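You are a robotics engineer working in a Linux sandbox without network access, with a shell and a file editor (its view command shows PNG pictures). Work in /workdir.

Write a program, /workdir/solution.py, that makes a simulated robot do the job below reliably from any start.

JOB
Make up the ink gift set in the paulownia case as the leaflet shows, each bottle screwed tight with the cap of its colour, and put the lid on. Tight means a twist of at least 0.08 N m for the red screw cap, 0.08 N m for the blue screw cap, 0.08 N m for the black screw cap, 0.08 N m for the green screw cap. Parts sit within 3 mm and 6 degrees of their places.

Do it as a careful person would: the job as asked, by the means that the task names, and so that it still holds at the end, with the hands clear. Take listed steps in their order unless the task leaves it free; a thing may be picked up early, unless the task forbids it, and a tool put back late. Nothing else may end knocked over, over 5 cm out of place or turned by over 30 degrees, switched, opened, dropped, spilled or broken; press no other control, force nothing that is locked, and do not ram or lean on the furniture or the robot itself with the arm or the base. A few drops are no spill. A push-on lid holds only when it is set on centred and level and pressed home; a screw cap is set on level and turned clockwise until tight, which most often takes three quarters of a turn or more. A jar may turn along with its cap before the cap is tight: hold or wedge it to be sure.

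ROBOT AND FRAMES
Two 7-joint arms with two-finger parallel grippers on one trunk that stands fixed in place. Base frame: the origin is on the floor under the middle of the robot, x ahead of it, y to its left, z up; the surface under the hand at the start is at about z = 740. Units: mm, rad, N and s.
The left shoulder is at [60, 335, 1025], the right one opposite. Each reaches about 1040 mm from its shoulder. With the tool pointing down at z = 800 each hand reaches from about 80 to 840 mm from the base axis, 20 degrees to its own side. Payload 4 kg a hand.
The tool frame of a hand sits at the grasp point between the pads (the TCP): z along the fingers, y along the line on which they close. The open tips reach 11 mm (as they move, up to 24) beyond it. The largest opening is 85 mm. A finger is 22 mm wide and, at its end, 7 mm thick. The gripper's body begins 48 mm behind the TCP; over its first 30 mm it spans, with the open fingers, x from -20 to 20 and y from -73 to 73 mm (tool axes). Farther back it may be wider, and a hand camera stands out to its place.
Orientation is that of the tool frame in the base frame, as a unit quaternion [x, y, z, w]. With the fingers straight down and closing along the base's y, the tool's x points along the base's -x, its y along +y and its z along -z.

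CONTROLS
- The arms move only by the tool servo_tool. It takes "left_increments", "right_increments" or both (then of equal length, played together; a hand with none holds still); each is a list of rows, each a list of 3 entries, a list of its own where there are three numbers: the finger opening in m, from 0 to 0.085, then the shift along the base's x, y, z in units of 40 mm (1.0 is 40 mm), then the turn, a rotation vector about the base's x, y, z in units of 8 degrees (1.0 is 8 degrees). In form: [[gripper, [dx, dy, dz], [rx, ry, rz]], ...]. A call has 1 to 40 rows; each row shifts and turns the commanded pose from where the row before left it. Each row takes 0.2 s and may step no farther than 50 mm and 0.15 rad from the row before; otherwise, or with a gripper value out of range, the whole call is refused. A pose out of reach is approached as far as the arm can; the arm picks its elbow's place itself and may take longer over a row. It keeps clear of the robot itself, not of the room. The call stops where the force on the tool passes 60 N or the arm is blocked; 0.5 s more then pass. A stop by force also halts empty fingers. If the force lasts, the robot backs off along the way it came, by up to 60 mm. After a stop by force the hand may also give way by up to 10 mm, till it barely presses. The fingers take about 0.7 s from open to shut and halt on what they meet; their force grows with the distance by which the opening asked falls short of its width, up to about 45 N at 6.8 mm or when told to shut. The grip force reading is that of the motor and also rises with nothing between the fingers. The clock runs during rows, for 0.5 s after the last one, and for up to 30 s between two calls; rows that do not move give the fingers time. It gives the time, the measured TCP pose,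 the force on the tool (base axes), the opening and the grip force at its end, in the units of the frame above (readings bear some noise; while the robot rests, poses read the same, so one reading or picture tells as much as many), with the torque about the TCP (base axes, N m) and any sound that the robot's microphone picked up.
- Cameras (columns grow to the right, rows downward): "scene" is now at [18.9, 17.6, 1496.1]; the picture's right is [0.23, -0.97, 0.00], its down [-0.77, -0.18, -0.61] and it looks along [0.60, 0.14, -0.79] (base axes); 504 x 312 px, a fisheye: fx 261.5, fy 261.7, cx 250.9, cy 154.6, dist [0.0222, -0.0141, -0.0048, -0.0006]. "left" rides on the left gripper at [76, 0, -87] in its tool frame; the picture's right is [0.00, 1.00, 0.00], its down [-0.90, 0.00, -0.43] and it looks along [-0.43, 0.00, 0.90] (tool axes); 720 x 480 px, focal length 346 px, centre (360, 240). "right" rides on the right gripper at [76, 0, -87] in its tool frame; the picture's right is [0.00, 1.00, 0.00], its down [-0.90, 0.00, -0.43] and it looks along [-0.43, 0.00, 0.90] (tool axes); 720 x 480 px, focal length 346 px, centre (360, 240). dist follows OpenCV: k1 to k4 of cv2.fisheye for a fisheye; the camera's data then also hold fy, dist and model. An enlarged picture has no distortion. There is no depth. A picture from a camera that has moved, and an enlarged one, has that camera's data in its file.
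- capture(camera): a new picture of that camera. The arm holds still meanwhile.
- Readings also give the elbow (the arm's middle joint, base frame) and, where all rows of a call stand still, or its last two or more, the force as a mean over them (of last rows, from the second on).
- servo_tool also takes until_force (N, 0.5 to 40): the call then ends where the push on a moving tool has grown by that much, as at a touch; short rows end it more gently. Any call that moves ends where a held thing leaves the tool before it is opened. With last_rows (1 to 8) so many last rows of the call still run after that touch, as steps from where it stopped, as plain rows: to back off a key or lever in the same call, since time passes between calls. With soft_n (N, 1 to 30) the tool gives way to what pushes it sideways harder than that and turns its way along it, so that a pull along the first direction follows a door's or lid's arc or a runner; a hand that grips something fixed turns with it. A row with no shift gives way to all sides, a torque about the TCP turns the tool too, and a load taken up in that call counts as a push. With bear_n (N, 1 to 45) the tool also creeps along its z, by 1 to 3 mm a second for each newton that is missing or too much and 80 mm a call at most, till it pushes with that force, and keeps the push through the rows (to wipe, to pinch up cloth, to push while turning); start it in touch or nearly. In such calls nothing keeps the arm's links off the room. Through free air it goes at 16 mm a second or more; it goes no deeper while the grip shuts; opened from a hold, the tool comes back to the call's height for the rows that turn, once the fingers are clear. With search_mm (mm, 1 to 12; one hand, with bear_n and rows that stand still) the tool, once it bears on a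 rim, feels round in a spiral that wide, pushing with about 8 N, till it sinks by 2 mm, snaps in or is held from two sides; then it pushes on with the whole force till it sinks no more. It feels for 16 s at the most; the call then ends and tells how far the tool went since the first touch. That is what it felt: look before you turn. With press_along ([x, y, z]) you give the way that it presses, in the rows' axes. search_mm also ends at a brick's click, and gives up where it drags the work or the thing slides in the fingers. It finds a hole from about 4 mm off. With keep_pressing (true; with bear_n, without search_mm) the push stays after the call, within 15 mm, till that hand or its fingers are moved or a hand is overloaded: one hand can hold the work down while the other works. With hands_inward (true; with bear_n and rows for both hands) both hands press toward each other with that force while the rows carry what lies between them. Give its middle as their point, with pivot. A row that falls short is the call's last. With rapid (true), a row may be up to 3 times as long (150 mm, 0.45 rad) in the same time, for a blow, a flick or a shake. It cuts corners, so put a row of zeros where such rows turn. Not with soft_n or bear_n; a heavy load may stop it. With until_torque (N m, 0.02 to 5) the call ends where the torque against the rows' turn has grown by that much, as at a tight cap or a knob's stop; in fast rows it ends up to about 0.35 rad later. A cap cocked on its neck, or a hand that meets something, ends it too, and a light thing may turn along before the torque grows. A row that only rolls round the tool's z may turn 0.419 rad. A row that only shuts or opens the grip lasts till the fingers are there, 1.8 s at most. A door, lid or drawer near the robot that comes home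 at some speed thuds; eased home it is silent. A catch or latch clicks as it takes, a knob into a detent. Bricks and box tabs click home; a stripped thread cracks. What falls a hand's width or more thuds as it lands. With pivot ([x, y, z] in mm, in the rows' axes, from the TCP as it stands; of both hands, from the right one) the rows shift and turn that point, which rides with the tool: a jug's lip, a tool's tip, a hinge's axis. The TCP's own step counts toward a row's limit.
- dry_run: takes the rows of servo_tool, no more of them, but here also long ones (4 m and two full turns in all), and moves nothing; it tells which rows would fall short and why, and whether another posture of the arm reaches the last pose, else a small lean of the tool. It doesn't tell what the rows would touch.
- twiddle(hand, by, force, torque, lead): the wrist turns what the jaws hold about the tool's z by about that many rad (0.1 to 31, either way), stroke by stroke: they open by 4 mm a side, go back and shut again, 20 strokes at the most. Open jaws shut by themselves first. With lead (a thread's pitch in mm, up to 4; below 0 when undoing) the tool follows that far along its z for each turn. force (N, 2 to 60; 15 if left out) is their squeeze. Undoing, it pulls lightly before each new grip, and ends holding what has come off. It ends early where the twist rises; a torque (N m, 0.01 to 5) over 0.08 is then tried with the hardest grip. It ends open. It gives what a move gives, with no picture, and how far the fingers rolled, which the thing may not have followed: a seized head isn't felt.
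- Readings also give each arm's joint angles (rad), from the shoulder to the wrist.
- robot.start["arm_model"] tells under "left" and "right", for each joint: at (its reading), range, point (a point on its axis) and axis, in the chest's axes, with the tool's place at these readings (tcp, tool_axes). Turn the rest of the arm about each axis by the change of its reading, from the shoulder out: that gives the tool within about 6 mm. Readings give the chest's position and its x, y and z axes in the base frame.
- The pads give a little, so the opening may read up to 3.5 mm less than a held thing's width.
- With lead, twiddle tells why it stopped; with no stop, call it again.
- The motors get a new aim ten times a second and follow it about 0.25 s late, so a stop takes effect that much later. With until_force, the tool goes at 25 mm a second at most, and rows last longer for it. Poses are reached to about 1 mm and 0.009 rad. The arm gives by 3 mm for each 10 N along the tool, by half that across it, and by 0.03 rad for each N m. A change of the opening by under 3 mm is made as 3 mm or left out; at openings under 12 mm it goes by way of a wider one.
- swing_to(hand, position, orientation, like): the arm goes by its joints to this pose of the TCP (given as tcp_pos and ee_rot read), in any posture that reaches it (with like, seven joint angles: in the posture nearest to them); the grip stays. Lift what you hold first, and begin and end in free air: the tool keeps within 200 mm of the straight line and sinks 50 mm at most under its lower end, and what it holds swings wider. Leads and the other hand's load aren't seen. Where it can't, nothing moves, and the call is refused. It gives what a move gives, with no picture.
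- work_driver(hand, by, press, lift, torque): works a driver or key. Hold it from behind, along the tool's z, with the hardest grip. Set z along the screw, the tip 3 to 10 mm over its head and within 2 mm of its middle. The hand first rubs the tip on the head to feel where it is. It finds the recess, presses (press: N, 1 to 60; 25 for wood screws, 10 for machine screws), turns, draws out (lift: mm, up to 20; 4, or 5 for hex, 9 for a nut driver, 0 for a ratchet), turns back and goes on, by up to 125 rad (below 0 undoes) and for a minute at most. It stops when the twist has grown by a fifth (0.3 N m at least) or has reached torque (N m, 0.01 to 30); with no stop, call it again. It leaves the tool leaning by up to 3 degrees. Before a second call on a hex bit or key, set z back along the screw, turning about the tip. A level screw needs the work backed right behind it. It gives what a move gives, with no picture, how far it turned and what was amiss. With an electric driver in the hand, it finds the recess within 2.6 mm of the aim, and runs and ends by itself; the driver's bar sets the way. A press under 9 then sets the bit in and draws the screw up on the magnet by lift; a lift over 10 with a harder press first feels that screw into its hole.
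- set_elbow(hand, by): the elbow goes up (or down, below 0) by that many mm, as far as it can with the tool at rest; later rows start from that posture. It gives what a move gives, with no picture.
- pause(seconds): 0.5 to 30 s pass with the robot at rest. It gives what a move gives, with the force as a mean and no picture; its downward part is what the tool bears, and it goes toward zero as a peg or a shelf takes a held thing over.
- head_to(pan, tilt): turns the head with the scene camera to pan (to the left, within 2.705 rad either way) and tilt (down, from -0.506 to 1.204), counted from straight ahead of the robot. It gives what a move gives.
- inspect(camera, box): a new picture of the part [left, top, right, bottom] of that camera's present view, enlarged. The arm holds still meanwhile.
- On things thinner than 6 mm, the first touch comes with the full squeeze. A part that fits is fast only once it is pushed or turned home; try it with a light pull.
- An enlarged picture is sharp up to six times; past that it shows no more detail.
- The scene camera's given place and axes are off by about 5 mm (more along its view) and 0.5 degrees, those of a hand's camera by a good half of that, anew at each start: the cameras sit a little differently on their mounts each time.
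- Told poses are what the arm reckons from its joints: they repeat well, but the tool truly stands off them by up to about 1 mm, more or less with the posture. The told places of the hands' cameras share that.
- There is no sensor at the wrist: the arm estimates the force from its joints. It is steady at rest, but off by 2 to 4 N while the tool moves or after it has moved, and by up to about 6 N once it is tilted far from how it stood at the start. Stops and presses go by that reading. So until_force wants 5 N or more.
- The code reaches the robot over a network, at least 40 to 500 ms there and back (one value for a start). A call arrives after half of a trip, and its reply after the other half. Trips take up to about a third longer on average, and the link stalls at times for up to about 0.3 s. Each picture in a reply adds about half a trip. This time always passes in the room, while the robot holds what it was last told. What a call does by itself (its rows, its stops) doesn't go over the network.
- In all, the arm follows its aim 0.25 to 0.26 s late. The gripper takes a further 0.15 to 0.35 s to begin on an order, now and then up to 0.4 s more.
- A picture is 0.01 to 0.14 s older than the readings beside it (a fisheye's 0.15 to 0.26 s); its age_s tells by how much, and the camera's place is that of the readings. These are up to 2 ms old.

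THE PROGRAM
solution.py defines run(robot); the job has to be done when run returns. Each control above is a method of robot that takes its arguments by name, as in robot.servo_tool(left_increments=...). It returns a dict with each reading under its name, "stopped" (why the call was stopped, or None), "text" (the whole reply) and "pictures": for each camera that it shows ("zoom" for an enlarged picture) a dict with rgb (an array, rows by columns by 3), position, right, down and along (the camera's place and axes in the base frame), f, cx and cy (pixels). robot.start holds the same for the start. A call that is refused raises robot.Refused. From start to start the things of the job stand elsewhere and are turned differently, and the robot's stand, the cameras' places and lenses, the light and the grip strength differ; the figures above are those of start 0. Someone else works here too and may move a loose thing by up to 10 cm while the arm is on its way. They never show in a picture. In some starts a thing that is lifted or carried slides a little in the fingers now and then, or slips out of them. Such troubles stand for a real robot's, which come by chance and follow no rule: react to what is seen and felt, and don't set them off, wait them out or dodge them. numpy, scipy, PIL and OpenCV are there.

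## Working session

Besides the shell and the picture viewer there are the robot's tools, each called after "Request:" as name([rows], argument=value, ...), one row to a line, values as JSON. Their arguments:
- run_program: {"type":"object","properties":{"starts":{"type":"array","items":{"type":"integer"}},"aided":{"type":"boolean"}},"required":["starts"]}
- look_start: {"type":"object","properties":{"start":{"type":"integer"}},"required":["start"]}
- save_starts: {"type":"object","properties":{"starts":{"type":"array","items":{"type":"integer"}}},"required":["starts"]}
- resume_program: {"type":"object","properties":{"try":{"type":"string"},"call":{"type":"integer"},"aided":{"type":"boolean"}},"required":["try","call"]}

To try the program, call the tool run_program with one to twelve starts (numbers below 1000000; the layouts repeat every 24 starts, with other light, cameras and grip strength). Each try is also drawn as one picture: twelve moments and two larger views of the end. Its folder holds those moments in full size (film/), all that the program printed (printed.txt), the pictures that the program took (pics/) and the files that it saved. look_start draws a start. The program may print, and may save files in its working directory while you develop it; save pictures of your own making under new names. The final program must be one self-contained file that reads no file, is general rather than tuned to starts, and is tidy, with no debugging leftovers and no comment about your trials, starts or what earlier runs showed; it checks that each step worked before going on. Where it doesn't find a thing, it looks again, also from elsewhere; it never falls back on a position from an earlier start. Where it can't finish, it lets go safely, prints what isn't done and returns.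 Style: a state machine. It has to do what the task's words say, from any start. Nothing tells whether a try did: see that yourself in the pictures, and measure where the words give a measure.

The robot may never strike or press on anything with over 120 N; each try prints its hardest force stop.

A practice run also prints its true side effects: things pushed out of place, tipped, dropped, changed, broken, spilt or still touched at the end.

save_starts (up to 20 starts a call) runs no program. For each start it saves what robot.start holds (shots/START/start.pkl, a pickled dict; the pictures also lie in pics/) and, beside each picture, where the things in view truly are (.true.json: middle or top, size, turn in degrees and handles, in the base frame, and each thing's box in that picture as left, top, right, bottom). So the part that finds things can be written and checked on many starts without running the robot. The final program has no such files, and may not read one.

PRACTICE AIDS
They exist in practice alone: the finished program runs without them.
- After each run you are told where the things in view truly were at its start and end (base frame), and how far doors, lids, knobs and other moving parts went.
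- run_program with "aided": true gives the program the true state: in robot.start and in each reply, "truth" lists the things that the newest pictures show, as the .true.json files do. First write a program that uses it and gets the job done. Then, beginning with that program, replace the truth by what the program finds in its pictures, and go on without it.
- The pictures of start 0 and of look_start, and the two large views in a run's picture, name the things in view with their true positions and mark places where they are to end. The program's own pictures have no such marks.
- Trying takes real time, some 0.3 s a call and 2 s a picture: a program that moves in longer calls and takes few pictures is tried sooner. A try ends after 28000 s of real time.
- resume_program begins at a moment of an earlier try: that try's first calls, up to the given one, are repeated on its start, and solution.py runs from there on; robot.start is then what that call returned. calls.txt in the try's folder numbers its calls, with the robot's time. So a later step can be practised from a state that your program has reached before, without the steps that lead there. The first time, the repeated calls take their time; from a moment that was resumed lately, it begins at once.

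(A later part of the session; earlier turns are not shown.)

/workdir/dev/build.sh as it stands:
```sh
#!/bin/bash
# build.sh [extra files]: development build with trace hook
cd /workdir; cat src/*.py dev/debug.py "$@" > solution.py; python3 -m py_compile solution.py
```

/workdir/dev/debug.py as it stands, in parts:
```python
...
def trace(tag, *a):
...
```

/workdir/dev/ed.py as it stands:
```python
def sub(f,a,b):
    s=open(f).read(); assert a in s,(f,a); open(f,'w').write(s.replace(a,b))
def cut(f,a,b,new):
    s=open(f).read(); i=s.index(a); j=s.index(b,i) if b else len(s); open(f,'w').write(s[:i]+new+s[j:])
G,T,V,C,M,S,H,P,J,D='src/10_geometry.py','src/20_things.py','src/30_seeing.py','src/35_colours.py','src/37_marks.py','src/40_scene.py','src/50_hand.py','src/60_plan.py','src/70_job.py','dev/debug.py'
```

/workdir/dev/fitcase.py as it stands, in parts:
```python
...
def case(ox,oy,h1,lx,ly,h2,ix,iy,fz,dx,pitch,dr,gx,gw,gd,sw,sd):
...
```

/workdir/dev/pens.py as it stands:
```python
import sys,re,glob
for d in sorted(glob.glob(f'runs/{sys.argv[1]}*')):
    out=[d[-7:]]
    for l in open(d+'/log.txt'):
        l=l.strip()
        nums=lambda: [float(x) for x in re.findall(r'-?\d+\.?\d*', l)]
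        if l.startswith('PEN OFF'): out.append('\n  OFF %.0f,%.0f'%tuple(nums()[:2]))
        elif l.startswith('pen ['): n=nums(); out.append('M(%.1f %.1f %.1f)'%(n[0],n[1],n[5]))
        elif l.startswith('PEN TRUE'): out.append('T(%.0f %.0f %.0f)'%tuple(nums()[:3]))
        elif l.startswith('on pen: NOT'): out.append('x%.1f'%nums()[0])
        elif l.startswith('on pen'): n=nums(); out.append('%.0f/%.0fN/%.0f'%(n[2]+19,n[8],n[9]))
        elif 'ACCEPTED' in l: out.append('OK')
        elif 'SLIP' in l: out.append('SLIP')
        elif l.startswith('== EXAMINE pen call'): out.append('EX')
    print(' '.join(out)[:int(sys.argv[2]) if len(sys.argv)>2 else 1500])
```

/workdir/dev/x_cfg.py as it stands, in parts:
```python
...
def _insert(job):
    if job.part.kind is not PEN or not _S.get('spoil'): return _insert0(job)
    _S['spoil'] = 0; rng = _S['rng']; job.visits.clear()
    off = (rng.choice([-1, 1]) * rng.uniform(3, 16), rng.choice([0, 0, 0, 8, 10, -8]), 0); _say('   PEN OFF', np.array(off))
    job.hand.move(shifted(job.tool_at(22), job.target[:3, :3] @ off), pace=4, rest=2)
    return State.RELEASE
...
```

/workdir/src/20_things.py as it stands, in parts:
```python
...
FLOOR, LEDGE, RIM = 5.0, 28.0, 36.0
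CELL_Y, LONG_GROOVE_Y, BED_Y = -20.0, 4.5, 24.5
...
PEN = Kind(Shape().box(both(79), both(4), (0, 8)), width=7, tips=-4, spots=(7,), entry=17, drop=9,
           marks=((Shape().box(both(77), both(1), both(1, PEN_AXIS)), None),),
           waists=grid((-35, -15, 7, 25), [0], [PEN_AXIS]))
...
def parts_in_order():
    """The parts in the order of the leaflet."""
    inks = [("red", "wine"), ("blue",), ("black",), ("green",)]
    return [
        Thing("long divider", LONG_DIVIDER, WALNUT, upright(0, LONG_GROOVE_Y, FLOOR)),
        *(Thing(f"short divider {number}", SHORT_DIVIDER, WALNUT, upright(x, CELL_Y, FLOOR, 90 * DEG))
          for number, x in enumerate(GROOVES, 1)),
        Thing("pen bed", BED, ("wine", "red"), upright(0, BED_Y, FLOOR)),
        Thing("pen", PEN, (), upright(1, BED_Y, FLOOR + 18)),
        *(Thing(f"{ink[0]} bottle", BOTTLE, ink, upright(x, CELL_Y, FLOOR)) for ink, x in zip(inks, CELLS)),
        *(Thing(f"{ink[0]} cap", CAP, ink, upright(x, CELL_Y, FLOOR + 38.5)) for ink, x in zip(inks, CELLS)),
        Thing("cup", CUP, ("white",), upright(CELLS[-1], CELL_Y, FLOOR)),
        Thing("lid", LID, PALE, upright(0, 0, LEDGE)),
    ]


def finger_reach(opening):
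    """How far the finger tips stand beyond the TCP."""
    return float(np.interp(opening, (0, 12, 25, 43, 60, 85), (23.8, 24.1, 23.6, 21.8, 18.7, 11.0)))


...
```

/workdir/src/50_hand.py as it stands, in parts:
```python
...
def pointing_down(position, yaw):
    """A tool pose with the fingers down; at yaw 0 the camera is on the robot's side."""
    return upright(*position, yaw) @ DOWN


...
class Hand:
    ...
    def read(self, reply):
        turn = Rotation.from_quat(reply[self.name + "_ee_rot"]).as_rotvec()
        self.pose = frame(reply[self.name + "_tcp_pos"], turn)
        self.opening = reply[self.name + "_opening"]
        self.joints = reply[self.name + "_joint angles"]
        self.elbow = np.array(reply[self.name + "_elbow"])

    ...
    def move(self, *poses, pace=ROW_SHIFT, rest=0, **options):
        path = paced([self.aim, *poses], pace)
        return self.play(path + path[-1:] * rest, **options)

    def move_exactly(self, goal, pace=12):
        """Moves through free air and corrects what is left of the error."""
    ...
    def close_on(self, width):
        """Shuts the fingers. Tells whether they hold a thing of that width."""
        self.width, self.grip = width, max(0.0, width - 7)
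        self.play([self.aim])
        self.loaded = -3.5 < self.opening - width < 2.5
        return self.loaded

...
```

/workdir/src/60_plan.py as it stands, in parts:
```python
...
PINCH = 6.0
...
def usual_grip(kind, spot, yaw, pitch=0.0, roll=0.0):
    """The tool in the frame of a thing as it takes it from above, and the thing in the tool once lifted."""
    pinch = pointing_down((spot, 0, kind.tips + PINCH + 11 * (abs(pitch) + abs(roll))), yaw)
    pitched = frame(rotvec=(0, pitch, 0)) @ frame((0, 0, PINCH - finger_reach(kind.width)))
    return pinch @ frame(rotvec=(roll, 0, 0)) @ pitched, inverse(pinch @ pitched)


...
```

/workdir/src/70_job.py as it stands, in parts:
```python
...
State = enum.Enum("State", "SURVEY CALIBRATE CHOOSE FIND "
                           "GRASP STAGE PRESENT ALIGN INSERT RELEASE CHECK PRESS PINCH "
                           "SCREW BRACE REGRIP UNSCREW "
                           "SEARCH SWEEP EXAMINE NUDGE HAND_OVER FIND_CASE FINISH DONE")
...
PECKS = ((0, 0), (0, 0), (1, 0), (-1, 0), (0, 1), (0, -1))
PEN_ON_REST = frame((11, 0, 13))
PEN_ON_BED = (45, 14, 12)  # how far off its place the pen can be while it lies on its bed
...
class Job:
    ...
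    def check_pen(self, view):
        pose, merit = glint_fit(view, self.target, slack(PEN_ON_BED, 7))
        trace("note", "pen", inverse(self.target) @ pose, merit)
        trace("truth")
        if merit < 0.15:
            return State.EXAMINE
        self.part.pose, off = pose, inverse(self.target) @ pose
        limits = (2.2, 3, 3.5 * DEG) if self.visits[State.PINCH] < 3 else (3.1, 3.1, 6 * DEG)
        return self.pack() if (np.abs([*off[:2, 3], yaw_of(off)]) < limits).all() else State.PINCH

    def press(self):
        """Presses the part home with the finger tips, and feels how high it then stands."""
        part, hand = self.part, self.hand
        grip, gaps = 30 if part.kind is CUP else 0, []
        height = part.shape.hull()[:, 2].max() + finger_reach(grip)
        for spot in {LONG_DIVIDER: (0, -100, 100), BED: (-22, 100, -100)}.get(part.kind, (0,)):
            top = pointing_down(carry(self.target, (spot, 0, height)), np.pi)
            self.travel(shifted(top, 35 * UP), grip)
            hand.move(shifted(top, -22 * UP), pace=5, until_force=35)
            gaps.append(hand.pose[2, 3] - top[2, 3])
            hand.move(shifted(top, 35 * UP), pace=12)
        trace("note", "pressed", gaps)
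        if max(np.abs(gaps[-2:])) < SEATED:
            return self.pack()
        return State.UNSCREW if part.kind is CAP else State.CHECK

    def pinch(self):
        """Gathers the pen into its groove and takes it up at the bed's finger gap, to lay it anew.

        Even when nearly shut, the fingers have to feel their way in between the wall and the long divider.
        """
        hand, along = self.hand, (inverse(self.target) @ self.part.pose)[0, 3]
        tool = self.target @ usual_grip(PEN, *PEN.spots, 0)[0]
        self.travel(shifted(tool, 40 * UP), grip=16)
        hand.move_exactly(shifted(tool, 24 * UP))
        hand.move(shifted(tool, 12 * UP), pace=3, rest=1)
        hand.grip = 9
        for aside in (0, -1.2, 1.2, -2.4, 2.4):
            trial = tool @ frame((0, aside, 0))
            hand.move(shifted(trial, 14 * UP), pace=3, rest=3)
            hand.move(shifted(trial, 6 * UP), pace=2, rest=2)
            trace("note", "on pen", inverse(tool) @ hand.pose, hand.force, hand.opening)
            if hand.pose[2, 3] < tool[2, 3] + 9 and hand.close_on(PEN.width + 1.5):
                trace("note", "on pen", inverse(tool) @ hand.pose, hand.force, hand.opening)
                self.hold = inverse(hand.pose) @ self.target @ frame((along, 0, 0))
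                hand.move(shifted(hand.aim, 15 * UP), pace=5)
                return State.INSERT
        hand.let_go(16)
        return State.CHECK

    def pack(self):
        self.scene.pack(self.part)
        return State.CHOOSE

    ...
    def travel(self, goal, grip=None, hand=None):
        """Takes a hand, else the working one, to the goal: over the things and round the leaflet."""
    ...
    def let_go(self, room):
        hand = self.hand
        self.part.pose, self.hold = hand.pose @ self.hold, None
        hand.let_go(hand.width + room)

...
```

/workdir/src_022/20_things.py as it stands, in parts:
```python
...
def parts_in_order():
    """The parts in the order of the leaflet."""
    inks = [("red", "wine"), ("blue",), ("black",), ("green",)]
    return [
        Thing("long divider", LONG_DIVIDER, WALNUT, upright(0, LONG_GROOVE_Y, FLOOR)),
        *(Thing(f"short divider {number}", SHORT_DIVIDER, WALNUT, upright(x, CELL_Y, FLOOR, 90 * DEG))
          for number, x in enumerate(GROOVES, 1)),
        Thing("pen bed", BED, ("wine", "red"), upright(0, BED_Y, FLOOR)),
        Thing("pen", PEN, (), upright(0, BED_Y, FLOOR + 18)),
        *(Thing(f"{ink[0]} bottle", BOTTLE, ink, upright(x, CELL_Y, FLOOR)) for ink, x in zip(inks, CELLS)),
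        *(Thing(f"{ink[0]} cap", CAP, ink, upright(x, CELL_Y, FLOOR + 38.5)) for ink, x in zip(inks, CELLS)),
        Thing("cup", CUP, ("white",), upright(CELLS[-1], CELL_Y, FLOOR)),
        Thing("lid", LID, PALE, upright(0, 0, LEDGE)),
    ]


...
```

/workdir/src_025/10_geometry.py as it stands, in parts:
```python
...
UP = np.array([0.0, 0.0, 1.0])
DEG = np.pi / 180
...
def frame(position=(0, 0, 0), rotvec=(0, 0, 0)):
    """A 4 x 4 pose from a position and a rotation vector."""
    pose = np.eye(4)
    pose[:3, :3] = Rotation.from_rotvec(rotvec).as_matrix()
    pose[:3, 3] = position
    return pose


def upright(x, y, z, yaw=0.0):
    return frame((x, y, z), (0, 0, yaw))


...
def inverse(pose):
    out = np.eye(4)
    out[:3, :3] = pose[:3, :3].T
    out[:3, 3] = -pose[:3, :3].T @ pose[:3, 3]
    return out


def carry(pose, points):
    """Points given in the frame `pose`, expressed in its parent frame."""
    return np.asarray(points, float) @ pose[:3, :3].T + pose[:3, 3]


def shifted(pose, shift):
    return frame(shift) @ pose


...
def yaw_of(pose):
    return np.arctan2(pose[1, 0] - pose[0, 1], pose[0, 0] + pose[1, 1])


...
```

Request:
run_program(starts=[24,25,27,28,29,30,31,32], aided=true)

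```text
start 24: the program ran to its end; ended at 910 s after 541 calls; force stops 0; side effects: none; picture: runs/029_start24/film.png
truly, at the start (base frame, mm): long divider middle [711.0, 288.0, 763.0], turned -97.0 degrees; short divider middle [677.0, 383.0, 763.0], turned -7.0 degrees; short divider middle [670.0, 323.0, 763.0], turned -7.0 degrees; short divider middle [664.0, 264.0, 763.0], turned -7.0 degrees; short divider middle [657.0, 204.0, 763.0], turned -7.0 degrees; square red ink bottle middle [543.0, 312.0, 765.0], turned -92.0 degrees; square blue ink bottle middle [396.0, -108.0, 765.0], turned 178.0 degrees; square black ink bottle middle [660.0, 82.0, 765.0], turned 67.0 degrees; square green ink bottle middle [418.0, 340.0, 765.0], turned -108.0 degrees; porcelain rinse cup middle [408.0, -222.0, 764.0], turned 169.0 degrees; flocked pen bed middle [558.0, -406.0, 752.0], turned -138.0 degrees; gift glass pen middle [701.0, -34.0, 757.0], turned -127.0 degrees; paulownia case lid middle [835.0, -385.0, 766.0], turned 68.0 degrees; red screw cap middle [369.0, -385.0, 748.0], turned -126.0 degrees; blue screw cap middle [439.0, 87.0, 748.0], turned -161.0 degrees; black screw cap middle [678.0, -159.0, 748.0], turned 72.0 degrees
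truly, at the end (base frame, mm): long divider middle [579.0, -54.0, 760.0], turned -87.0 degrees; short divider middle [551.0, 18.0, 760.0], turned 3.0 degrees; short divider middle [554.0, -31.0, 760.0], turned 3.0 degrees; square red ink bottle middle [543.0, 312.0, 765.0], turned -92.0 degrees; square blue ink bottle middle [396.0, -108.0, 765.0], turned 178.0 degrees; square black ink bottle middle [660.0, 82.0, 765.0], turned 67.0 degrees; square green ink bottle middle [418.0, 340.0, 765.0], turned -108.0 degrees; porcelain rinse cup middle [408.0, -222.0, 764.0], turned 169.0 degrees; flocked pen bed middle [600.0, -53.0, 757.0], turned -87.0 degrees; gift glass pen middle [598.0, -55.0, 767.0], turned -85.0 degrees; paulownia case lid middle [835.0, -385.0, 766.0], turned 68.0 degrees; red screw cap middle [369.0, -385.0, 748.0], turned -126.0 degrees; blue screw cap middle [439.0, 87.0, 748.0], turned -161.0 degrees; black screw cap middle [678.0, -159.0, 748.0], turned 72.0 degrees; green screw cap middle [726.0, -198.0, 748.0], turned -172.0 degrees
The pen slipped out of the fingers during PINCH.
Not done: short divider 3, short divider 4, red bottle, blue bottle, black bottle, green bottle, red cap, blue cap, black cap, green cap, cup, lid

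start 25: the program ran to its end; ended at 891 s after 486 calls; force stops 0; side effects: none; picture: runs/029_start25/film.png
truly, at the start (base frame, mm): long divider middle [728.0, 176.0, 763.0], turned -92.0 degrees; short divider middle [687.0, 268.0, 763.0], turned -2.0 degrees; short divider middle [685.0, 208.0, 763.0], turned -2.0 degrees; short divider middle [683.0, 148.0, 763.0], turned -2.0 degrees; short divider middle [681.0, 88.0, 763.0], turned -2.0 degrees; square red ink bottle middle [509.0, 182.0, 765.0], turned 111.0 degrees; square blue ink bottle middle [573.0, 325.0, 765.0], turned 19.0 degrees; square black ink bottle middle [433.0, 422.0, 765.0], turned -115.0 degrees; square green ink bottle middle [692.0, 401.0, 765.0], turned 130.0 degrees; porcelain rinse cup middle [369.0, -119.0, 764.0], turned -15.0 degrees; flocked pen bed middle [581.0, -364.0, 752.0], turned -88.0 degrees; gift glass pen middle [680.0, -150.0, 757.0], turned -79.0 degrees; paulownia case lid middle [728.0, -389.0, 766.0], turned -70.0 degrees; red screw cap middle [428.0, -61.0, 748.0], turned -61.0 degrees; blue screw cap middle [465.0, -275.0, 748.0], turned -73.0 degrees; black screw cap middle [474.0, -418.0, 748.0], turned 140.0 degrees
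truly, at the end (base frame, mm): long divider middle [559.0, -52.0, 760.0], turned -89.0 degrees; short divider middle [533.0, 22.0, 760.0], turned 1.0 degrees; short divider middle [533.0, -28.0, 760.0], turned 1.0 degrees; short divider middle [683.0, 147.0, 763.0], turned -2.0 degrees; short divider middle [681.0, 87.0, 763.0], turned -2.0 degrees; square red ink bottle middle [509.0, 182.0, 765.0], turned 111.0 degrees; square blue ink bottle middle [573.0, 325.0, 765.0], turned 19.0 degrees; square black ink bottle middle [433.0, 422.0, 765.0], turned -115.0 degrees; square green ink bottle middle [692.0, 401.0, 765.0], turned 130.0 degrees; porcelain rinse cup middle [369.0, -119.0, 764.0], turned -15.0 degrees; flocked pen bed middle [579.0, -51.0, 757.0], turned -89.0 degrees; gift glass pen middle [579.0, -51.0, 767.0], turned -89.0 degrees; paulownia case lid middle [728.0, -389.0, 766.0], turned -70.0 degrees; red screw cap middle [428.0, -61.0, 748.0], turned -61.0 degrees; blue screw cap middle [465.0, -275.0, 748.0], turned -73.0 degrees; black screw cap middle [474.0, -418.0, 748.0], turned 140.0 degrees
Not done: short divider 3, short divider 4, red bottle, blue bottle, black bottle, green bottle, red cap, blue cap, black cap, green cap, cup, lid

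start 27: the program ran to its end; ended at 1000 s after 507 calls; force stops 0; side effects: none; picture: runs/029_start27/film.png
truly, at the start (base frame, mm): long divider middle [801.0, 239.0, 763.0], turned -96.0 degrees; short divider middle [766.0, 333.0, 763.0], turned -6.0 degrees; short divider middle [754.0, 214.0, 763.0], turned -6.0 degrees; short divider middle [748.0, 154.0, 763.0], turned -6.0 degrees; square red ink bottle middle [403.0, 37.0, 765.0], turned 176.0 degrees; square blue ink bottle middle [555.0, 184.0, 765.0], turned 93.0 degrees; square black ink bottle middle [467.0, 437.0, 765.0], turned 165.0 degrees; square green ink bottle middle [663.0, 166.0, 765.0], turned 16.0 degrees; porcelain rinse cup middle [607.0, -339.0, 764.0], turned -6.0 degrees; flocked pen bed middle [546.0, -518.0, 752.0], turned 156.0 degrees; gift glass pen middle [723.0, 10.0, 757.0], turned -95.0 degrees; paulownia case lid middle [762.0, -345.0, 766.0], turned 95.0 degrees; red screw cap middle [461.0, 11.0, 748.0], turned -52.0 degrees; blue screw cap middle [482.0, -115.0, 748.0], turned -21.0 degrees; black screw cap middle [479.0, -284.0, 748.0], turned -118.0 degrees; green screw cap middle [557.0, -415.0, 748.0], turned 86.0 degrees
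truly, at the end (base frame, mm): long divider middle [605.0, -51.0, 760.0], turned -88.0 degrees; short divider middle [578.0, 22.0, 760.0], turned 1.0 degrees; short divider middle [580.0, -27.0, 760.0], turned 1.0 degrees; short divider middle [755.0, 212.0, 763.0], turned -6.0 degrees; short divider middle [748.0, 153.0, 763.0], turned -6.0 degrees; square red ink bottle middle [403.0, 37.0, 765.0], turned 176.0 degrees; square blue ink bottle middle [555.0, 184.0, 765.0], turned 93.0 degrees; square black ink bottle middle [467.0, 437.0, 765.0], turned 165.0 degrees; square green ink bottle middle [663.0, 166.0, 765.0], turned 16.0 degrees; porcelain rinse cup middle [607.0, -339.0, 764.0], turned -6.0 degrees; flocked pen bed middle [625.0, -51.0, 757.0], turned -88.0 degrees; gift glass pen middle [625.0, -36.0, 769.0], turned 88.0 degrees; paulownia case lid middle [762.0, -345.0, 766.0], turned 95.0 degrees; red screw cap middle [461.0, 11.0, 748.0], turned -52.0 degrees; blue screw cap middle [482.0, -115.0, 748.0], turned -21.0 degrees; black screw cap middle [479.0, -284.0, 748.0], turned -118.0 degrees
The pen slipped out of the fingers during PINCH.
The pen slipped out of the fingers during PINCH.
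The pen slipped out of the fingers during PINCH.
The pen slipped out of the fingers during PINCH.
The pen slipped out of the fingers during PINCH.
Not done: short divider 3, short divider 4, pen, red bottle, blue bottle, black bottle, green bottle, red cap, blue cap, black cap, green cap, cup, lid

start 28: the program ran to its end; ended at 913 s after 423 calls; force stops 0; side effects: none; picture: runs/029_start28/film.png
truly, at the start (base frame, mm): long divider middle [737.0, 286.0, 763.0], turned -77.0 degrees; short divider middle [674.0, 364.0, 763.0], turned 13.0 degrees; short divider middle [687.0, 305.0, 763.0], turned 13.0 degrees; short divider middle [700.0, 247.0, 763.0], turned 13.0 degrees; short divider middle [714.0, 188.0, 763.0], turned 13.0 degrees; square red ink bottle middle [413.0, -111.0, 765.0], turned 156.0 degrees; square blue ink bottle middle [301.0, 266.0, 765.0], turned 81.0 degrees; square black ink bottle middle [497.0, 355.0, 765.0], turned 74.0 degrees; square green ink bottle middle [539.0, 505.0, 765.0], turned 30.0 degrees; porcelain rinse cup middle [535.0, -367.0, 764.0], turned 108.0 degrees; flocked pen bed middle [634.0, -455.0, 752.0], turned -3.0 degrees; gift glass pen middle [642.0, -36.0, 757.0], turned -86.0 degrees; paulownia case lid middle [728.0, -346.0, 766.0], turned -2.0 degrees; red screw cap middle [497.0, -286.0, 748.0], turned -9.0 degrees; blue screw cap middle [723.0, -17.0, 748.0], turned 25.0 degrees; black screw cap middle [434.0, -494.0, 748.0], turned 148.0 degrees
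truly, at the end (base frame, mm): long divider middle [563.0, -51.0, 760.0], turned -90.0 degrees; short divider middle [539.0, 23.0, 760.0], turned -1.0 degrees; short divider middle [539.0, -26.0, 760.0], turned -1.0 degrees; square red ink bottle middle [413.0, -111.0, 765.0], turned 156.0 degrees; square blue ink bottle middle [301.0, 266.0, 765.0], turned 81.0 degrees; square black ink bottle middle [497.0, 355.0, 765.0], turned 74.0 degrees; square green ink bottle middle [539.0, 505.0, 765.0], turned 30.0 degrees; porcelain rinse cup middle [535.0, -367.0, 764.0], turned 108.0 degrees; flocked pen bed middle [584.0, -51.0, 757.0], turned -90.0 degrees; gift glass pen middle [570.0, -54.0, 773.0], turned 0.0 degrees; paulownia case lid middle [728.0, -346.0, 766.0], turned -2.0 degrees; red screw cap middle [497.0, -286.0, 748.0], turned -9.0 degrees; blue screw cap middle [723.0, -17.0, 748.0], turned 25.0 degrees; black screw cap middle [434.0, -494.0, 748.0], turned 148.0 degrees; green screw cap middle [381.0, -216.0, 748.0], turned -62.0 degrees
Not done: short divider 3, short divider 4, pen, red bottle, blue bottle, black bottle, green bottle, red cap, blue cap, black cap, green cap, cup, lid

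start 29: the program ran to its end; ended at 915 s after 545 calls; force stops 0; side effects: none; picture: runs/029_start29/film.png
truly, at the start (base frame, mm): long divider middle [714.0, 395.0, 763.0], turned -95.0 degrees; short divider middle [678.0, 489.0, 763.0], turned -5.0 degrees; short divider middle [672.0, 429.0, 763.0], turned -5.0 degrees; short divider middle [667.0, 369.0, 763.0], turned -5.0 degrees; short divider middle [662.0, 309.0, 763.0], turned -5.0 degrees; square red ink bottle middle [439.0, 92.0, 765.0], turned 157.0 degrees; square blue ink bottle middle [759.0, 73.0, 765.0], turned -60.0 degrees; square black ink bottle middle [564.0, 325.0, 765.0], turned -66.0 degrees; square green ink bottle middle [526.0, 411.0, 765.0], turned -169.0 degrees; porcelain rinse cup middle [304.0, 18.0, 764.0], turned -47.0 degrees; flocked pen bed middle [442.0, -216.0, 752.0], turned -151.0 degrees; gift glass pen middle [682.0, 69.0, 757.0], turned -88.0 degrees; paulownia case lid middle [778.0, -240.0, 766.0], turned -15.0 degrees; red screw cap middle [440.0, -371.0, 748.0], turned 154.0 degrees; blue screw cap middle [690.0, -66.0, 748.0], turned -81.0 degrees; black screw cap middle [559.0, -83.0, 748.0], turned 85.0 degrees
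truly, at the end (base frame, mm): long divider middle [515.0, 101.0, 760.0], turned -99.0 degrees; short divider middle [502.0, 177.0, 760.0], turned -9.0 degrees; short divider middle [495.0, 129.0, 760.0], turned -9.0 degrees; short divider middle [662.0, 309.0, 763.0], turned -5.0 degrees; square red ink bottle middle [430.0, 92.0, 765.0], turned 168.0 degrees; square blue ink bottle middle [759.0, 73.0, 765.0], turned -60.0 degrees; square black ink bottle middle [564.0, 325.0, 765.0], turned -66.0 degrees; square green ink bottle middle [526.0, 411.0, 765.0], turned -169.0 degrees; porcelain rinse cup middle [304.0, 18.0, 764.0], turned -47.0 degrees; flocked pen bed middle [534.0, 97.0, 757.0], turned -99.0 degrees; gift glass pen middle [547.0, 113.0, 773.0], turned 173.0 degrees; paulownia case lid middle [778.0, -240.0, 766.0], turned -15.0 degrees; red screw cap middle [440.0, -371.0, 748.0], turned 154.0 degrees; blue screw cap middle [690.0, -66.0, 748.0], turned -81.0 degrees; black screw cap middle [559.0, -83.0, 748.0], turned 85.0 degrees; green screw cap middle [437.0, -37.0, 748.0], turned -144.0 degrees
Giving up: CHECK keeps failing.
Not done: short divider 3, short divider 4, pen, red bottle, blue bottle, black bottle, green bottle, red cap, blue cap, black cap, green cap, cup, lid

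start 30: the program ran to its end; ended at 1214 s after 715 calls; force stops 0; side effects: none; picture: runs/029_start30/film.png
truly, at the start (base frame, mm): long divider middle [760.0, 425.0, 763.0], turned -89.0 degrees; short divider middle [715.0, 515.0, 763.0], turned 1.0 degrees; short divider middle [716.0, 455.0, 763.0], turned 1.0 degrees; short divider middle [717.0, 395.0, 763.0], turned 1.0 degrees; short divider middle [717.0, 335.0, 763.0], turned 1.0 degrees; square red ink bottle middle [415.0, 398.0, 765.0], turned 134.0 degrees; square blue ink bottle middle [599.0, 307.0, 765.0], turned -180.0 degrees; square black ink bottle middle [408.0, 305.0, 765.0], turned -163.0 degrees; square green ink bottle middle [523.0, 320.0, 765.0], turned 48.0 degrees; porcelain rinse cup middle [677.0, -75.0, 764.0], turned -179.0 degrees; flocked pen bed middle [598.0, -233.0, 752.0], turned 115.0 degrees; gift glass pen middle [672.0, 40.0, 757.0], turned -102.0 degrees; paulownia case lid middle [793.0, -306.0, 766.0], turned -117.0 degrees; red screw cap middle [487.0, -80.0, 748.0], turned -2.0 degrees; blue screw cap middle [741.0, -44.0, 748.0], turned 77.0 degrees; black screw cap middle [381.0, 25.0, 748.0], turned 64.0 degrees
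truly, at the end (base frame, mm): long divider middle [538.0, 100.0, 760.0], turned -96.0 degrees; short divider middle [521.0, 175.0, 760.0], turned -6.0 degrees; short divider middle [516.0, 127.0, 760.0], turned -6.0 degrees; short divider middle [717.0, 335.0, 763.0], turned 1.0 degrees; square red ink bottle middle [415.0, 398.0, 765.0], turned 134.0 degrees; square blue ink bottle middle [599.0, 307.0, 765.0], turned -180.0 degrees; square black ink bottle middle [408.0, 305.0, 765.0], turned -163.0 degrees; square green ink bottle middle [523.0, 320.0, 765.0], turned 48.0 degrees; porcelain rinse cup middle [677.0, -75.0, 764.0], turned -179.0 degrees; flocked pen bed middle [557.0, 97.0, 757.0], turned -96.0 degrees; gift glass pen middle [569.0, 102.0, 773.0], turned -94.0 degrees; paulownia case lid middle [793.0, -306.0, 766.0], turned -117.0 degrees; red screw cap middle [487.0, -80.0, 748.0], turned -2.0 degrees; blue screw cap middle [741.0, -44.0, 748.0], turned 77.0 degrees; black screw cap middle [381.0, 25.0, 748.0], turned 64.0 degrees; green screw cap middle [423.0, 120.0, 748.0], turned 2.0 degrees
The pen slipped out of the fingers during PINCH.
The pen slipped out of the fingers during INSERT.
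Giving up: CHECK keeps failing.
Not done: short divider 3, short divider 4, pen, red bottle, blue bottle, black bottle, green bottle, red cap, blue cap, black cap, green cap, cup, lid

start 31: the program ran to its end; ended at 834 s after 511 calls; force stops 0; side effects: none; picture: runs/029_start31/film.png
truly, at the start (base frame, mm): long divider middle [714.0, 371.0, 763.0], turned -94.0 degrees; short divider middle [677.0, 465.0, 763.0], turned -4.0 degrees; short divider middle [672.0, 405.0, 763.0], turned -4.0 degrees; short divider middle [667.0, 345.0, 763.0], turned -4.0 degrees; short divider middle [663.0, 285.0, 763.0], turned -4.0 degrees; square red ink bottle middle [570.0, 281.0, 765.0], turned 180.0 degrees; square blue ink bottle middle [477.0, 372.0, 765.0], turned -67.0 degrees; square black ink bottle middle [793.0, 325.0, 765.0], turned 16.0 degrees; square green ink bottle middle [519.0, 486.0, 765.0], turned 31.0 degrees; porcelain rinse cup middle [579.0, -139.0, 764.0], turned 86.0 degrees; flocked pen bed middle [467.0, -437.0, 752.0], turned -71.0 degrees; gift glass pen middle [672.0, 61.0, 757.0], turned -89.0 degrees; paulownia case lid middle [675.0, -316.0, 766.0], turned -96.0 degrees; red screw cap middle [657.0, -86.0, 748.0], turned -61.0 degrees; blue screw cap middle [741.0, 141.0, 748.0], turned -19.0 degrees; black screw cap middle [774.0, -256.0, 748.0], turned 112.0 degrees
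truly, at the end (base frame, mm): long divider middle [567.0, 47.0, 760.0], turned -88.0 degrees; short divider middle [541.0, 120.0, 760.0], turned 2.0 degrees; short divider middle [542.0, 71.0, 760.0], turned 2.0 degrees; square red ink bottle middle [570.0, 281.0, 765.0], turned 180.0 degrees; square blue ink bottle middle [477.0, 372.0, 765.0], turned -67.0 degrees; square black ink bottle middle [793.0, 325.0, 765.0], turned 16.0 degrees; square green ink bottle middle [519.0, 486.0, 765.0], turned 31.0 degrees; porcelain rinse cup middle [579.0, -139.0, 764.0], turned 86.0 degrees; flocked pen bed middle [588.0, 47.0, 757.0], turned -89.0 degrees; gift glass pen middle [587.0, 46.0, 767.0], turned -177.0 degrees; paulownia case lid middle [675.0, -316.0, 766.0], turned -96.0 degrees; red screw cap middle [657.0, -86.0, 748.0], turned -61.0 degrees; blue screw cap middle [741.0, 141.0, 748.0], turned -19.0 degrees; green screw cap middle [342.0, -22.0, 748.0], turned -55.0 degrees
Not done: short divider 3, short divider 4, red bottle, blue bottle, black bottle, green bottle, red cap, blue cap, black cap, green cap, cup, lid

start 32: the program ran to its end; ended at 1274 s after 693 calls; force stops 0; side effects: none; picture: runs/029_start32/film.png
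truly, at the start (base frame, mm): long divider middle [713.0, 358.0, 763.0], turned -90.0 degrees; short divider middle [669.0, 448.0, 763.0], turned 0.0 degrees; short divider middle [669.0, 388.0, 763.0], turned 0.0 degrees; short divider middle [669.0, 328.0, 763.0], turned 0.0 degrees; short divider middle [669.0, 268.0, 763.0], turned 0.0 degrees; square red ink bottle middle [513.0, 409.0, 765.0], turned -21.0 degrees; square blue ink bottle middle [647.0, 159.0, 765.0], turned 122.0 degrees; square black ink bottle middle [534.0, 239.0, 765.0], turned -59.0 degrees; square green ink bottle middle [514.0, 489.0, 765.0], turned 163.0 degrees; porcelain rinse cup middle [391.0, -98.0, 764.0], turned -63.0 degrees; flocked pen bed middle [562.0, -297.0, 752.0], turned 2.0 degrees; gift glass pen middle [645.0, 13.0, 757.0], turned -80.0 degrees; paulownia case lid middle [842.0, -313.0, 766.0], turned 146.0 degrees; red screw cap middle [475.0, -199.0, 748.0], turned 108.0 degrees; blue screw cap middle [705.0, -76.0, 748.0], turned -115.0 degrees; black screw cap middle [777.0, -54.0, 748.0], turned -53.0 degrees
truly, at the end (base frame, mm): long divider middle [572.0, -11.0, 760.0], turned -94.0 degrees; short divider middle [553.0, 63.0, 760.0], turned -4.0 degrees; short divider middle [549.0, 15.0, 760.0], turned -4.0 degrees; square red ink bottle middle [513.0, 409.0, 765.0], turned -21.0 degrees; square blue ink bottle middle [647.0, 159.0, 765.0], turned 122.0 degrees; square black ink bottle middle [534.0, 239.0, 765.0], turned -59.0 degrees; square green ink bottle middle [514.0, 489.0, 765.0], turned 163.0 degrees; porcelain rinse cup middle [391.0, -98.0, 764.0], turned -63.0 degrees; flocked pen bed middle [592.0, -13.0, 757.0], turned -94.0 degrees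; gift glass pen middle [592.0, -10.0, 767.0], turned -4.0 degrees; paulownia case lid middle [842.0, -313.0, 766.0], turned 146.0 degrees; red screw cap middle [475.0, -199.0, 748.0], turned 108.0 degrees; blue screw cap middle [705.0, -76.0, 748.0], turned -115.0 degrees; black screw cap middle [777.0, -54.0, 748.0], turned -53.0 degrees; green screw cap middle [647.0, -150.0, 748.0], turned -122.0 degrees
The short divider 2 slipped out of the fingers during PRESENT.
Not done: short divider 3, short divider 4, red bottle, blue bottle, black bottle, green bottle, red cap, blue cap, black cap, green cap, cup, lid
```

```bash
cd /workdir && python3 dev/pens.py 029 1100
```

```text
start24 M(-0.5 0.0 -0.6) OK T(-0 1 0) 13/-1N/9 13/-1N/7 
  OFF -8,-8 M(-7.6 -9.9 -0.6) T(-7 -7 6) 9/6N/9 12/2N/9 12/0N/8 M(0.5 -1.0 0.0) OK T(1 -2 0) 13/-2N/8 13/-2N/6 
  OFF 10,0 M(3.5 -0.1 -1.2) T(5 -1 0) 14/-1N/9 14/-1N/6 M(-0.0 -0.5 0.0) OK T(-0 0 0) 13/1N/9 13/0N/7 
  OFF -7,0 M(-11.0 -1.1 0.6) T(-8 -1 2) 13/-0N/9 13/-1N/8 M(2.0 -0.5 -1.2) OK T(3 -1 0) 9/5N/9 13/-1N/9 13/-1N/6 
  OFF -14,0 M(-16.0 -0.8 1.2) T(-14 0 2) 11/0N/10 7/7N/0 7/7N/0 7/8N/0 7/7N/0 M(-15.5 0.4 2.3) T(-14 -1 2) 10/3N/9 10/2N/9 7/5N/0 7/6N/0 7/7N/0 M(-12.8 -4.7 2.9) T(-11 -3 2) 11/3N/9 10/3N/8 SLIP EX M(-12.5 -0.9 1.8) T(-11 -1 2) 10/2N/9 7/6N/0 7/5N/0 6/5N/0 7/5N/0 M(-12.5 -1.1 2.9) T(-10 -1 2) 9/4N/9 13/-2N/9 13/-3N/9 M(1.5 -1.0 1.2) T(2 -2 0)
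start25 M(-1.0 1.5 -1.2) OK T(-0 0 0) 12/4N/9 12/3N/7 
  OFF 8,0 M(10.0 -0.7 -1.2) T(10 -1 1) 12/4N/9 13/2N/6 M(-2.5 -0.5 -1.2) T(-1 0 0) 11/4N/9 12/4N/7 M(0.5 0.5 -0.6) OK T(2 1 0) 12/2N/8 13/2N/6 
  OFF 6,0 M(7.5 -0.1 -1.2) T(8 0 0) 13/3N/8 13/2N/6 M(-2.5 -0.5 -1.2) T(-1 0 0) 12/5N/9 12/5N/7 M(-1.0 -0.5 -1.2) OK T(1 0 0) 13/2N/8 13/1N/7 
  OFF 12,0 M(6.5 -0.1 -1.2) T(8 0 0) 12/4N/9 13/3N/6 M(-2.0 -0.5 -1.2) OK T(-1 0 0) 12/4N/9 13/4N/7 
  OFF -8,0 M(-10.0 -1.5 0.0) T(-7 -1 2) 13/1N/8 13/1N/8 M(2.5 -0.1 -1.2) T(4 0 0) 14/2N/8 13/2N/6 M(-1.5 1.0 -0.6) T(-0 0 0)
start27 M(-0.0 -1.0 -1.2) OK T(-0 0 0) 14/-1N/8 14/-1N/7 
  OFF 6,0 M(6.5 -0.6 -0.6) T(6 -1 0) 13/-1N/8 13/-1N/6 M(-0.5 -0.5 -1.2) OK T(-1 -1 0) 13/-0N/8 13/-1N/7 
  OFF -14,0 M(-18.5 0.6 -1.8) T(-16 1 2) 11/2N/10 11/1N/10 SLIP EX M(-18.5 0.6 -1.8) T(-16 1 2) 11/5N/10 11/5N/10 SLIP EX M(-19.0 1.0 -2.9) T(-17 1 2) 10/3N/10 11/3N/10 11/2N/10 SLIP EX M(-18.0 0.7 -2.3) T(-17 1 2) 9/3N/9 10/3N/9 9/5N/9 9/5N/9 8/6N/9 M(-17.9 2.0 -1.8) T(-17 2 2) 11/2N/10 11/2N/10 SLIP EX M(-17.5 0.9 -2.9) T(-16 2 2) 9/4N/9 10/4N/9 10/5N/9 9/4N/9 8/5N/8 M(-16.4 2.5 -1.8) T(-15 2 2) 10/4N/10 11/3N/10 10/4N/9 SLIP EX
start28 M(-0.5 1.5 -0.6) OK T(1 1 0) 13/1N/8 13/1N/6 
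  OFF 4,-8 M(-45.0 -12.2 -2.3) T(3 -11 6) EX EX M(-45.1 -10.7 -2.9) T(3 -10 6) 7/11N/9 8/9N/9 7/9N/8 7/9N/9 7/8N/8 M(8.4 -13.7 1.8) T(3 -11 6) 2/17N/10 2/17N/10 2/17N/10 2/17N/9 1/18N/10 M(-44.9 2.3 -2.9) T(3 -13 6) EX EX M(-37.5 1.6 -1.8) T(3 -14 6) EX
start29 M(-0.5 1.0 -1.2) OK T(-0 1 0) 13/3N/8 13/2N/6 
  OFF -16,8 M(-16.4 5.3 -1.2) T(-16 9 6) 2/18N/7 1/18N/6 1/20N/6 1/19N/6 1/20N/6 M(-30.1 6.2 0.6) T(-15 10 6) -1/19N/10 -1/19N/10 -0/18N/10 -1/19N/10 1/16N/11 M(-18.6 5.1 1.2) T(-16 10 6) -0/19N/10 -0/19N/10 0/18N/11 -0/20N/10 -0/20N/3 M(-19.6 5.3 0.6) T(-16 11 6) -1/21N/10 -0/20N/10 0/16N/10 -0/19N/10 -0/19N/4 M(-18.0 4.7 -0.6) T(-16 8 6) 2/19N/10 2/18N/9 2/19N/10 1/18N/9 2/18N/10 M(-18.6 3.6 1.2) T(-16 9 6) 2/20N/10 1/19N/9 1/19N/10 2/18N/9 1/19N/10 M(-43.1 5.1 1.2) T(-16 13 6) -0/18N/10 -1/18N/10 0/18N/10 -1/19N/10 1/17N/11 M(-23.3 6.1 2.3) T(-16 12 6) -0/19N/9 -0/21N/9 0/18N/9 -1/20N/9 1/17N/10 M(-21.2 5.9 1.8) T(-17 12 6) -0/21N/8 -1/22N/8 -0/20N/9 -1/21N/8 0/17N/9 M(-20.6 3.9 1.8) T(-16 10 6) 1/20N/9 2/19N/9 1/20N/9 1/18N/8 1/19N/10
start30 M(-1.0 -0.5 -1.8) OK T(1 1 0) 13/2N/8 13/2N/6 
  OFF -8,0 M(-10.4 -2.9 2.3) T(-7 -1 2) 10/6N/9 13/3N/9 13/2N/8 M(2.0 -0.0 0.0) OK T(3 -1 0) 9/7N/9 13/2N/9 9/8N/0 9/8N/0 9/7N/0 M(4.0 1.5 -0.6) T(4 0 0) 12/3N/9 9/8N/0 10/8N/0 9/7N/0 10/7N/0 M(4.0 1.5 0.0) T(4 0 0) 14/2N/8 14/1N/6 
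  OFF -12,-8 M(-17.4 -1.7 4.1) T(-15 -1 2) 10/8N/8 10/7N/8 7/11N/0 7/9N/0 7/11N/0 M(-18.9 -3.8 2.3) T(-18 -2 2) 8/10N/9 11/5N/10 12/5N/10 SLIP EX M(-19.9 -3.4 1.2) T(-18 -2 2) 8/3N/8 10/5N/8 8/9N/8 10/6N/9 7/10N/8 M(-21.3 -4.4 2.3) T(-19 -3 2) 10/7N/10 12/5N/10 12/6N/9 SLIP EX M(-0.0 -0.5 -2.9) OK T(2 0 0) 9/7N/9 13/0N/9 13/0N/6 
  OFF -9,8 M(-8.8 5.9 -2.3) T(-8 10 6) 4/13N/9 4/13N/9 4/14N/9 4/14N/9 4/14N/10 M(-7.8 7.7 -1.2) T(-8 12 6) 3/15N/9 3/14N/9 4/14N/9 3/16N/9 4/12N/9 M(-8.4 7.2 -1.2) T(-7 12 6) 3/16N/9 2/14N/9 3/13N/10 3/17N/9 3/13N/10 M(-8.9 6.1 -0.6) T(-7 11 6) 3/13N/9 4/13N/9 4/14N/10 4/12N/9 4/16N/4 M(-8.0 7.5 0.0) T(-6 13 6) 2/16N/9 2/15N/9 3/16N/10 2/16N/9 4/14N/11 M(-8.0 6.5 0.0) T(-7 12 6) 3/14N/9 3/15N/8 3/13N/9 3/14N/8 4/13N/8 M(-9.6 6.4 0.6) T(-6 11 6) 3/12N/10 3/14N/10 4/12N/11 3/1
start31 M(-1.0 0.0 -1.2) OK T(-0 0 0) 12/3N/9 13/3N/7 
  OFF -13,-8 M(-14.1 -10.9 -0.6) T(-12 -9 6) -1/22N/10 -1/21N/9 -1/22N/10 -1/20N/10 -1/20N/10 M(-12.6 -9.4 -0.6) T(-11 -8 6) 8/8N/9 8/7N/9 11/3N/9 12/3N/9 M(3.0 -0.9 1.2) T(3 0 0) 11/4N/9 12/3N/6 M(-0.5 -1.5 -0.6) OK T(-1 0 0) 11/5N/9 12/3N/7 
  OFF 7,-8 M(9.3 -10.7 -1.2) T(8 -7 6) 13/1N/8 14/1N/6 M(-1.0 0.5 -1.2) OK T(-2 2 0) 11/3N/9 13/4N/7 
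  OFF -8,-8 M(-11.1 -10.4 -0.6) T(-8 -8 6) 10/5N/9 10/5N/9 10/4N/9 8/7N/9 7/9N/9 M(-11.4 -1.9 1.8) T(-9 -2 2) 11/4N/9 12/5N/9 M(2.0 0.0 0.0) OK T(3 -1 0) 13/0N/9 13/1N/6 
  OFF -8,0 M(-10.0 -0.6 0.6) T(-8 -1 2) 12/2N/9 12/3N/9 M(2.5 -0.1 -1.2) T(3 -1 0) 13/0N/8 13/1N/6 M(1.5 -0.0 -1.2) T(1 -1 0)
start32 SLIP M(0.0 0.5 -1.2) OK T(-0 0 0) 12/2N/9 12/2N/7 
  OFF 10,-8 M(-37.8 -12.2 -1.2) T(9 -12 6) EX EX M(-32.5 -12.7 -2.3) T(14 -12 6) EX EX M(-27.8 -10.0 -4.1) T(13 -10 6) 2/15N/8 2/15N/8 2/15N/9 2/13N/8 3/12N/8 M(11.2 -7.4 -7.0) T(14 -7 4) 3/13N/9 8/8N/9 8/8N/9 8/7N/9 8/8N/8 M(14.1 1.6 -3.5) T(13 1 1) 11/3N/9 12/2N/6 M(-2.5 0.0 -0.6) OK T(-3 -1 0) 12/1N/8 12/0N/7 
  OFF -7,0 M(-7.5 -0.6 0.6) T(-5 1 2) 11/3N/9 12/3N/8 M(1.0 -1.0 1.2) OK T(2 -1 0) 12/3N/9 12/2N/6 
  OFF -6,0 M(-9.0 -1.1 0.6) T(-7 -1 2) 11/2N/9 12/2N/8 M(2.0 -0.0 -0.6) OK T(3 0 0) 12/3N/9 12/3N/6 
  OFF 10,10 M(13.7 7.7 -1.2) T(12 11 6) 2/13N/9 2/12N/9 3/12N/9 3/13N/9 4/11N/10 M(14.6 6.7 -1.2) T(12 11 6) 3/14N/8 2/13N/8 3/13N/9 2/13N/8 3/12N/9 M(14.6 6.3 -0.6) T(12 10 6) 2/12N/10 2/12N/10 2/12N/10 2/12N/10 3/12N/11 M(12.4 5.2 1.2) T(13 8 6) 3/14N/8 2/14N/8 3/14N/9 2/13N/8 3/12N/9 M(9.8 5.0 2.9) T(12 9 6) 3/13N/9 3/12N/9 7/8N/9 7/7N/8 7/7N/8 M(14.1 1.8 -2.9) T(13 1 1) 13/0N/8 12/1N/6 M(-3.0 0.5 -0.6) T(-3 0 0)
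```

```bash
cd /workdir && python3 - <<'E'
exec(open('dev/ed.py').read())
cut(J,'    def pinch(self):','    def pack(self):','''    def gather(self):
        """Sweeps the pen from the top of its bed into the groove, between the closing finger tips."""
        hand = self.hand
        belly = carry(self.scene.case.pose, (34, BED_Y, RIM + finger_reach(36)))
        tool = pointing_down(belly, yaw_of(self.target))
        self.travel(shifted(tool, 25 * UP), grip=36)
        hand.move_exactly(shifted(tool, 8 * UP))
        hand.move(shifted(tool, -UP), pace=3, rest=2)
        hand.let_go(12)
        return State.CHECK

    def pinch(self):
        """Takes the pen up at the bed's finger gap, to lay it anew.

        Even when nearly shut, the fingers have to feel their way in between the wall and the long divider.
        """
        hand, along = self.hand, (inverse(self.target) @ self.part.pose)[0, 3]
        tool = self.target @ usual_grip(PEN, *PEN.spots, 0)[0]
        self.travel(shifted(tool, 40 * UP), grip=9)
        hand.move_exactly(shifted(tool, 22 * UP))
        for aside in (0, -1.2, 1.2, -2.4, 2.4):
            trial = shifted(tool, self.target[:3, :2] @ (np.clip(along / 5, -2, 2), aside))
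            hand.move(shifted(trial, 22 * UP), shifted(trial, 5.5 * UP), pace=3, rest=2)
            trace("note", "on pen", inverse(tool) @ hand.pose, hand.force, hand.opening)
            if hand.pose[2, 3] < tool[2, 3] + 8.5:
                if not hand.close_on(PEN.width + 1.5):
                    break
                trace("note", "on pen", inverse(tool) @ hand.pose, hand.force, hand.opening)
                self.hold = inverse(hand.pose) @ self.target @ frame((along, 0, 0))
                hand.move(shifted(hand.aim, 15 * UP), pace=5)
                return State.INSERT
            hand.move(shifted(trial, 22 * UP), pace=6, rest=1)
        hand.let_go(16)
        return State.CHECK

''')
cut(J,'        limits = (2.2, 3, 3.5 * DEG)','    def press(self):','''        limits = (2.2, 3, 4 * DEG) if self.visits[State.PINCH] < 4 else (3.1, 3.1, 6 * DEG)
        if (np.abs([*off[:2, 3], yaw_of(off)]) < limits).all():
            return self.pack()
        return State.GATHER if abs(off[1, 3]) > 3 and self.last is not State.GATHER else State.PINCH

''')
sub(J,'PRESS PINCH "','PRESS GATHER PINCH "')
sub(J,'PEN_ON_REST = frame((11, 0, 13))','PEN_ON_REST = frame((10, 0, 13))')
sub(T,'upright(1, BED_Y, FLOOR + 18)','upright(0, BED_Y, FLOOR + 18)')
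sub('dev/x_cfg.py','[0, 0, 0, 8, 10, -8]','[0, 0, 8, 10, -8, -10]')
sub('dev/x_cfg.py','uniform(3, 16)','uniform(3, 13)')
E
dev/build.sh dev/x_drop.py dev/x_cfg.py
```

```text
(no output)
```

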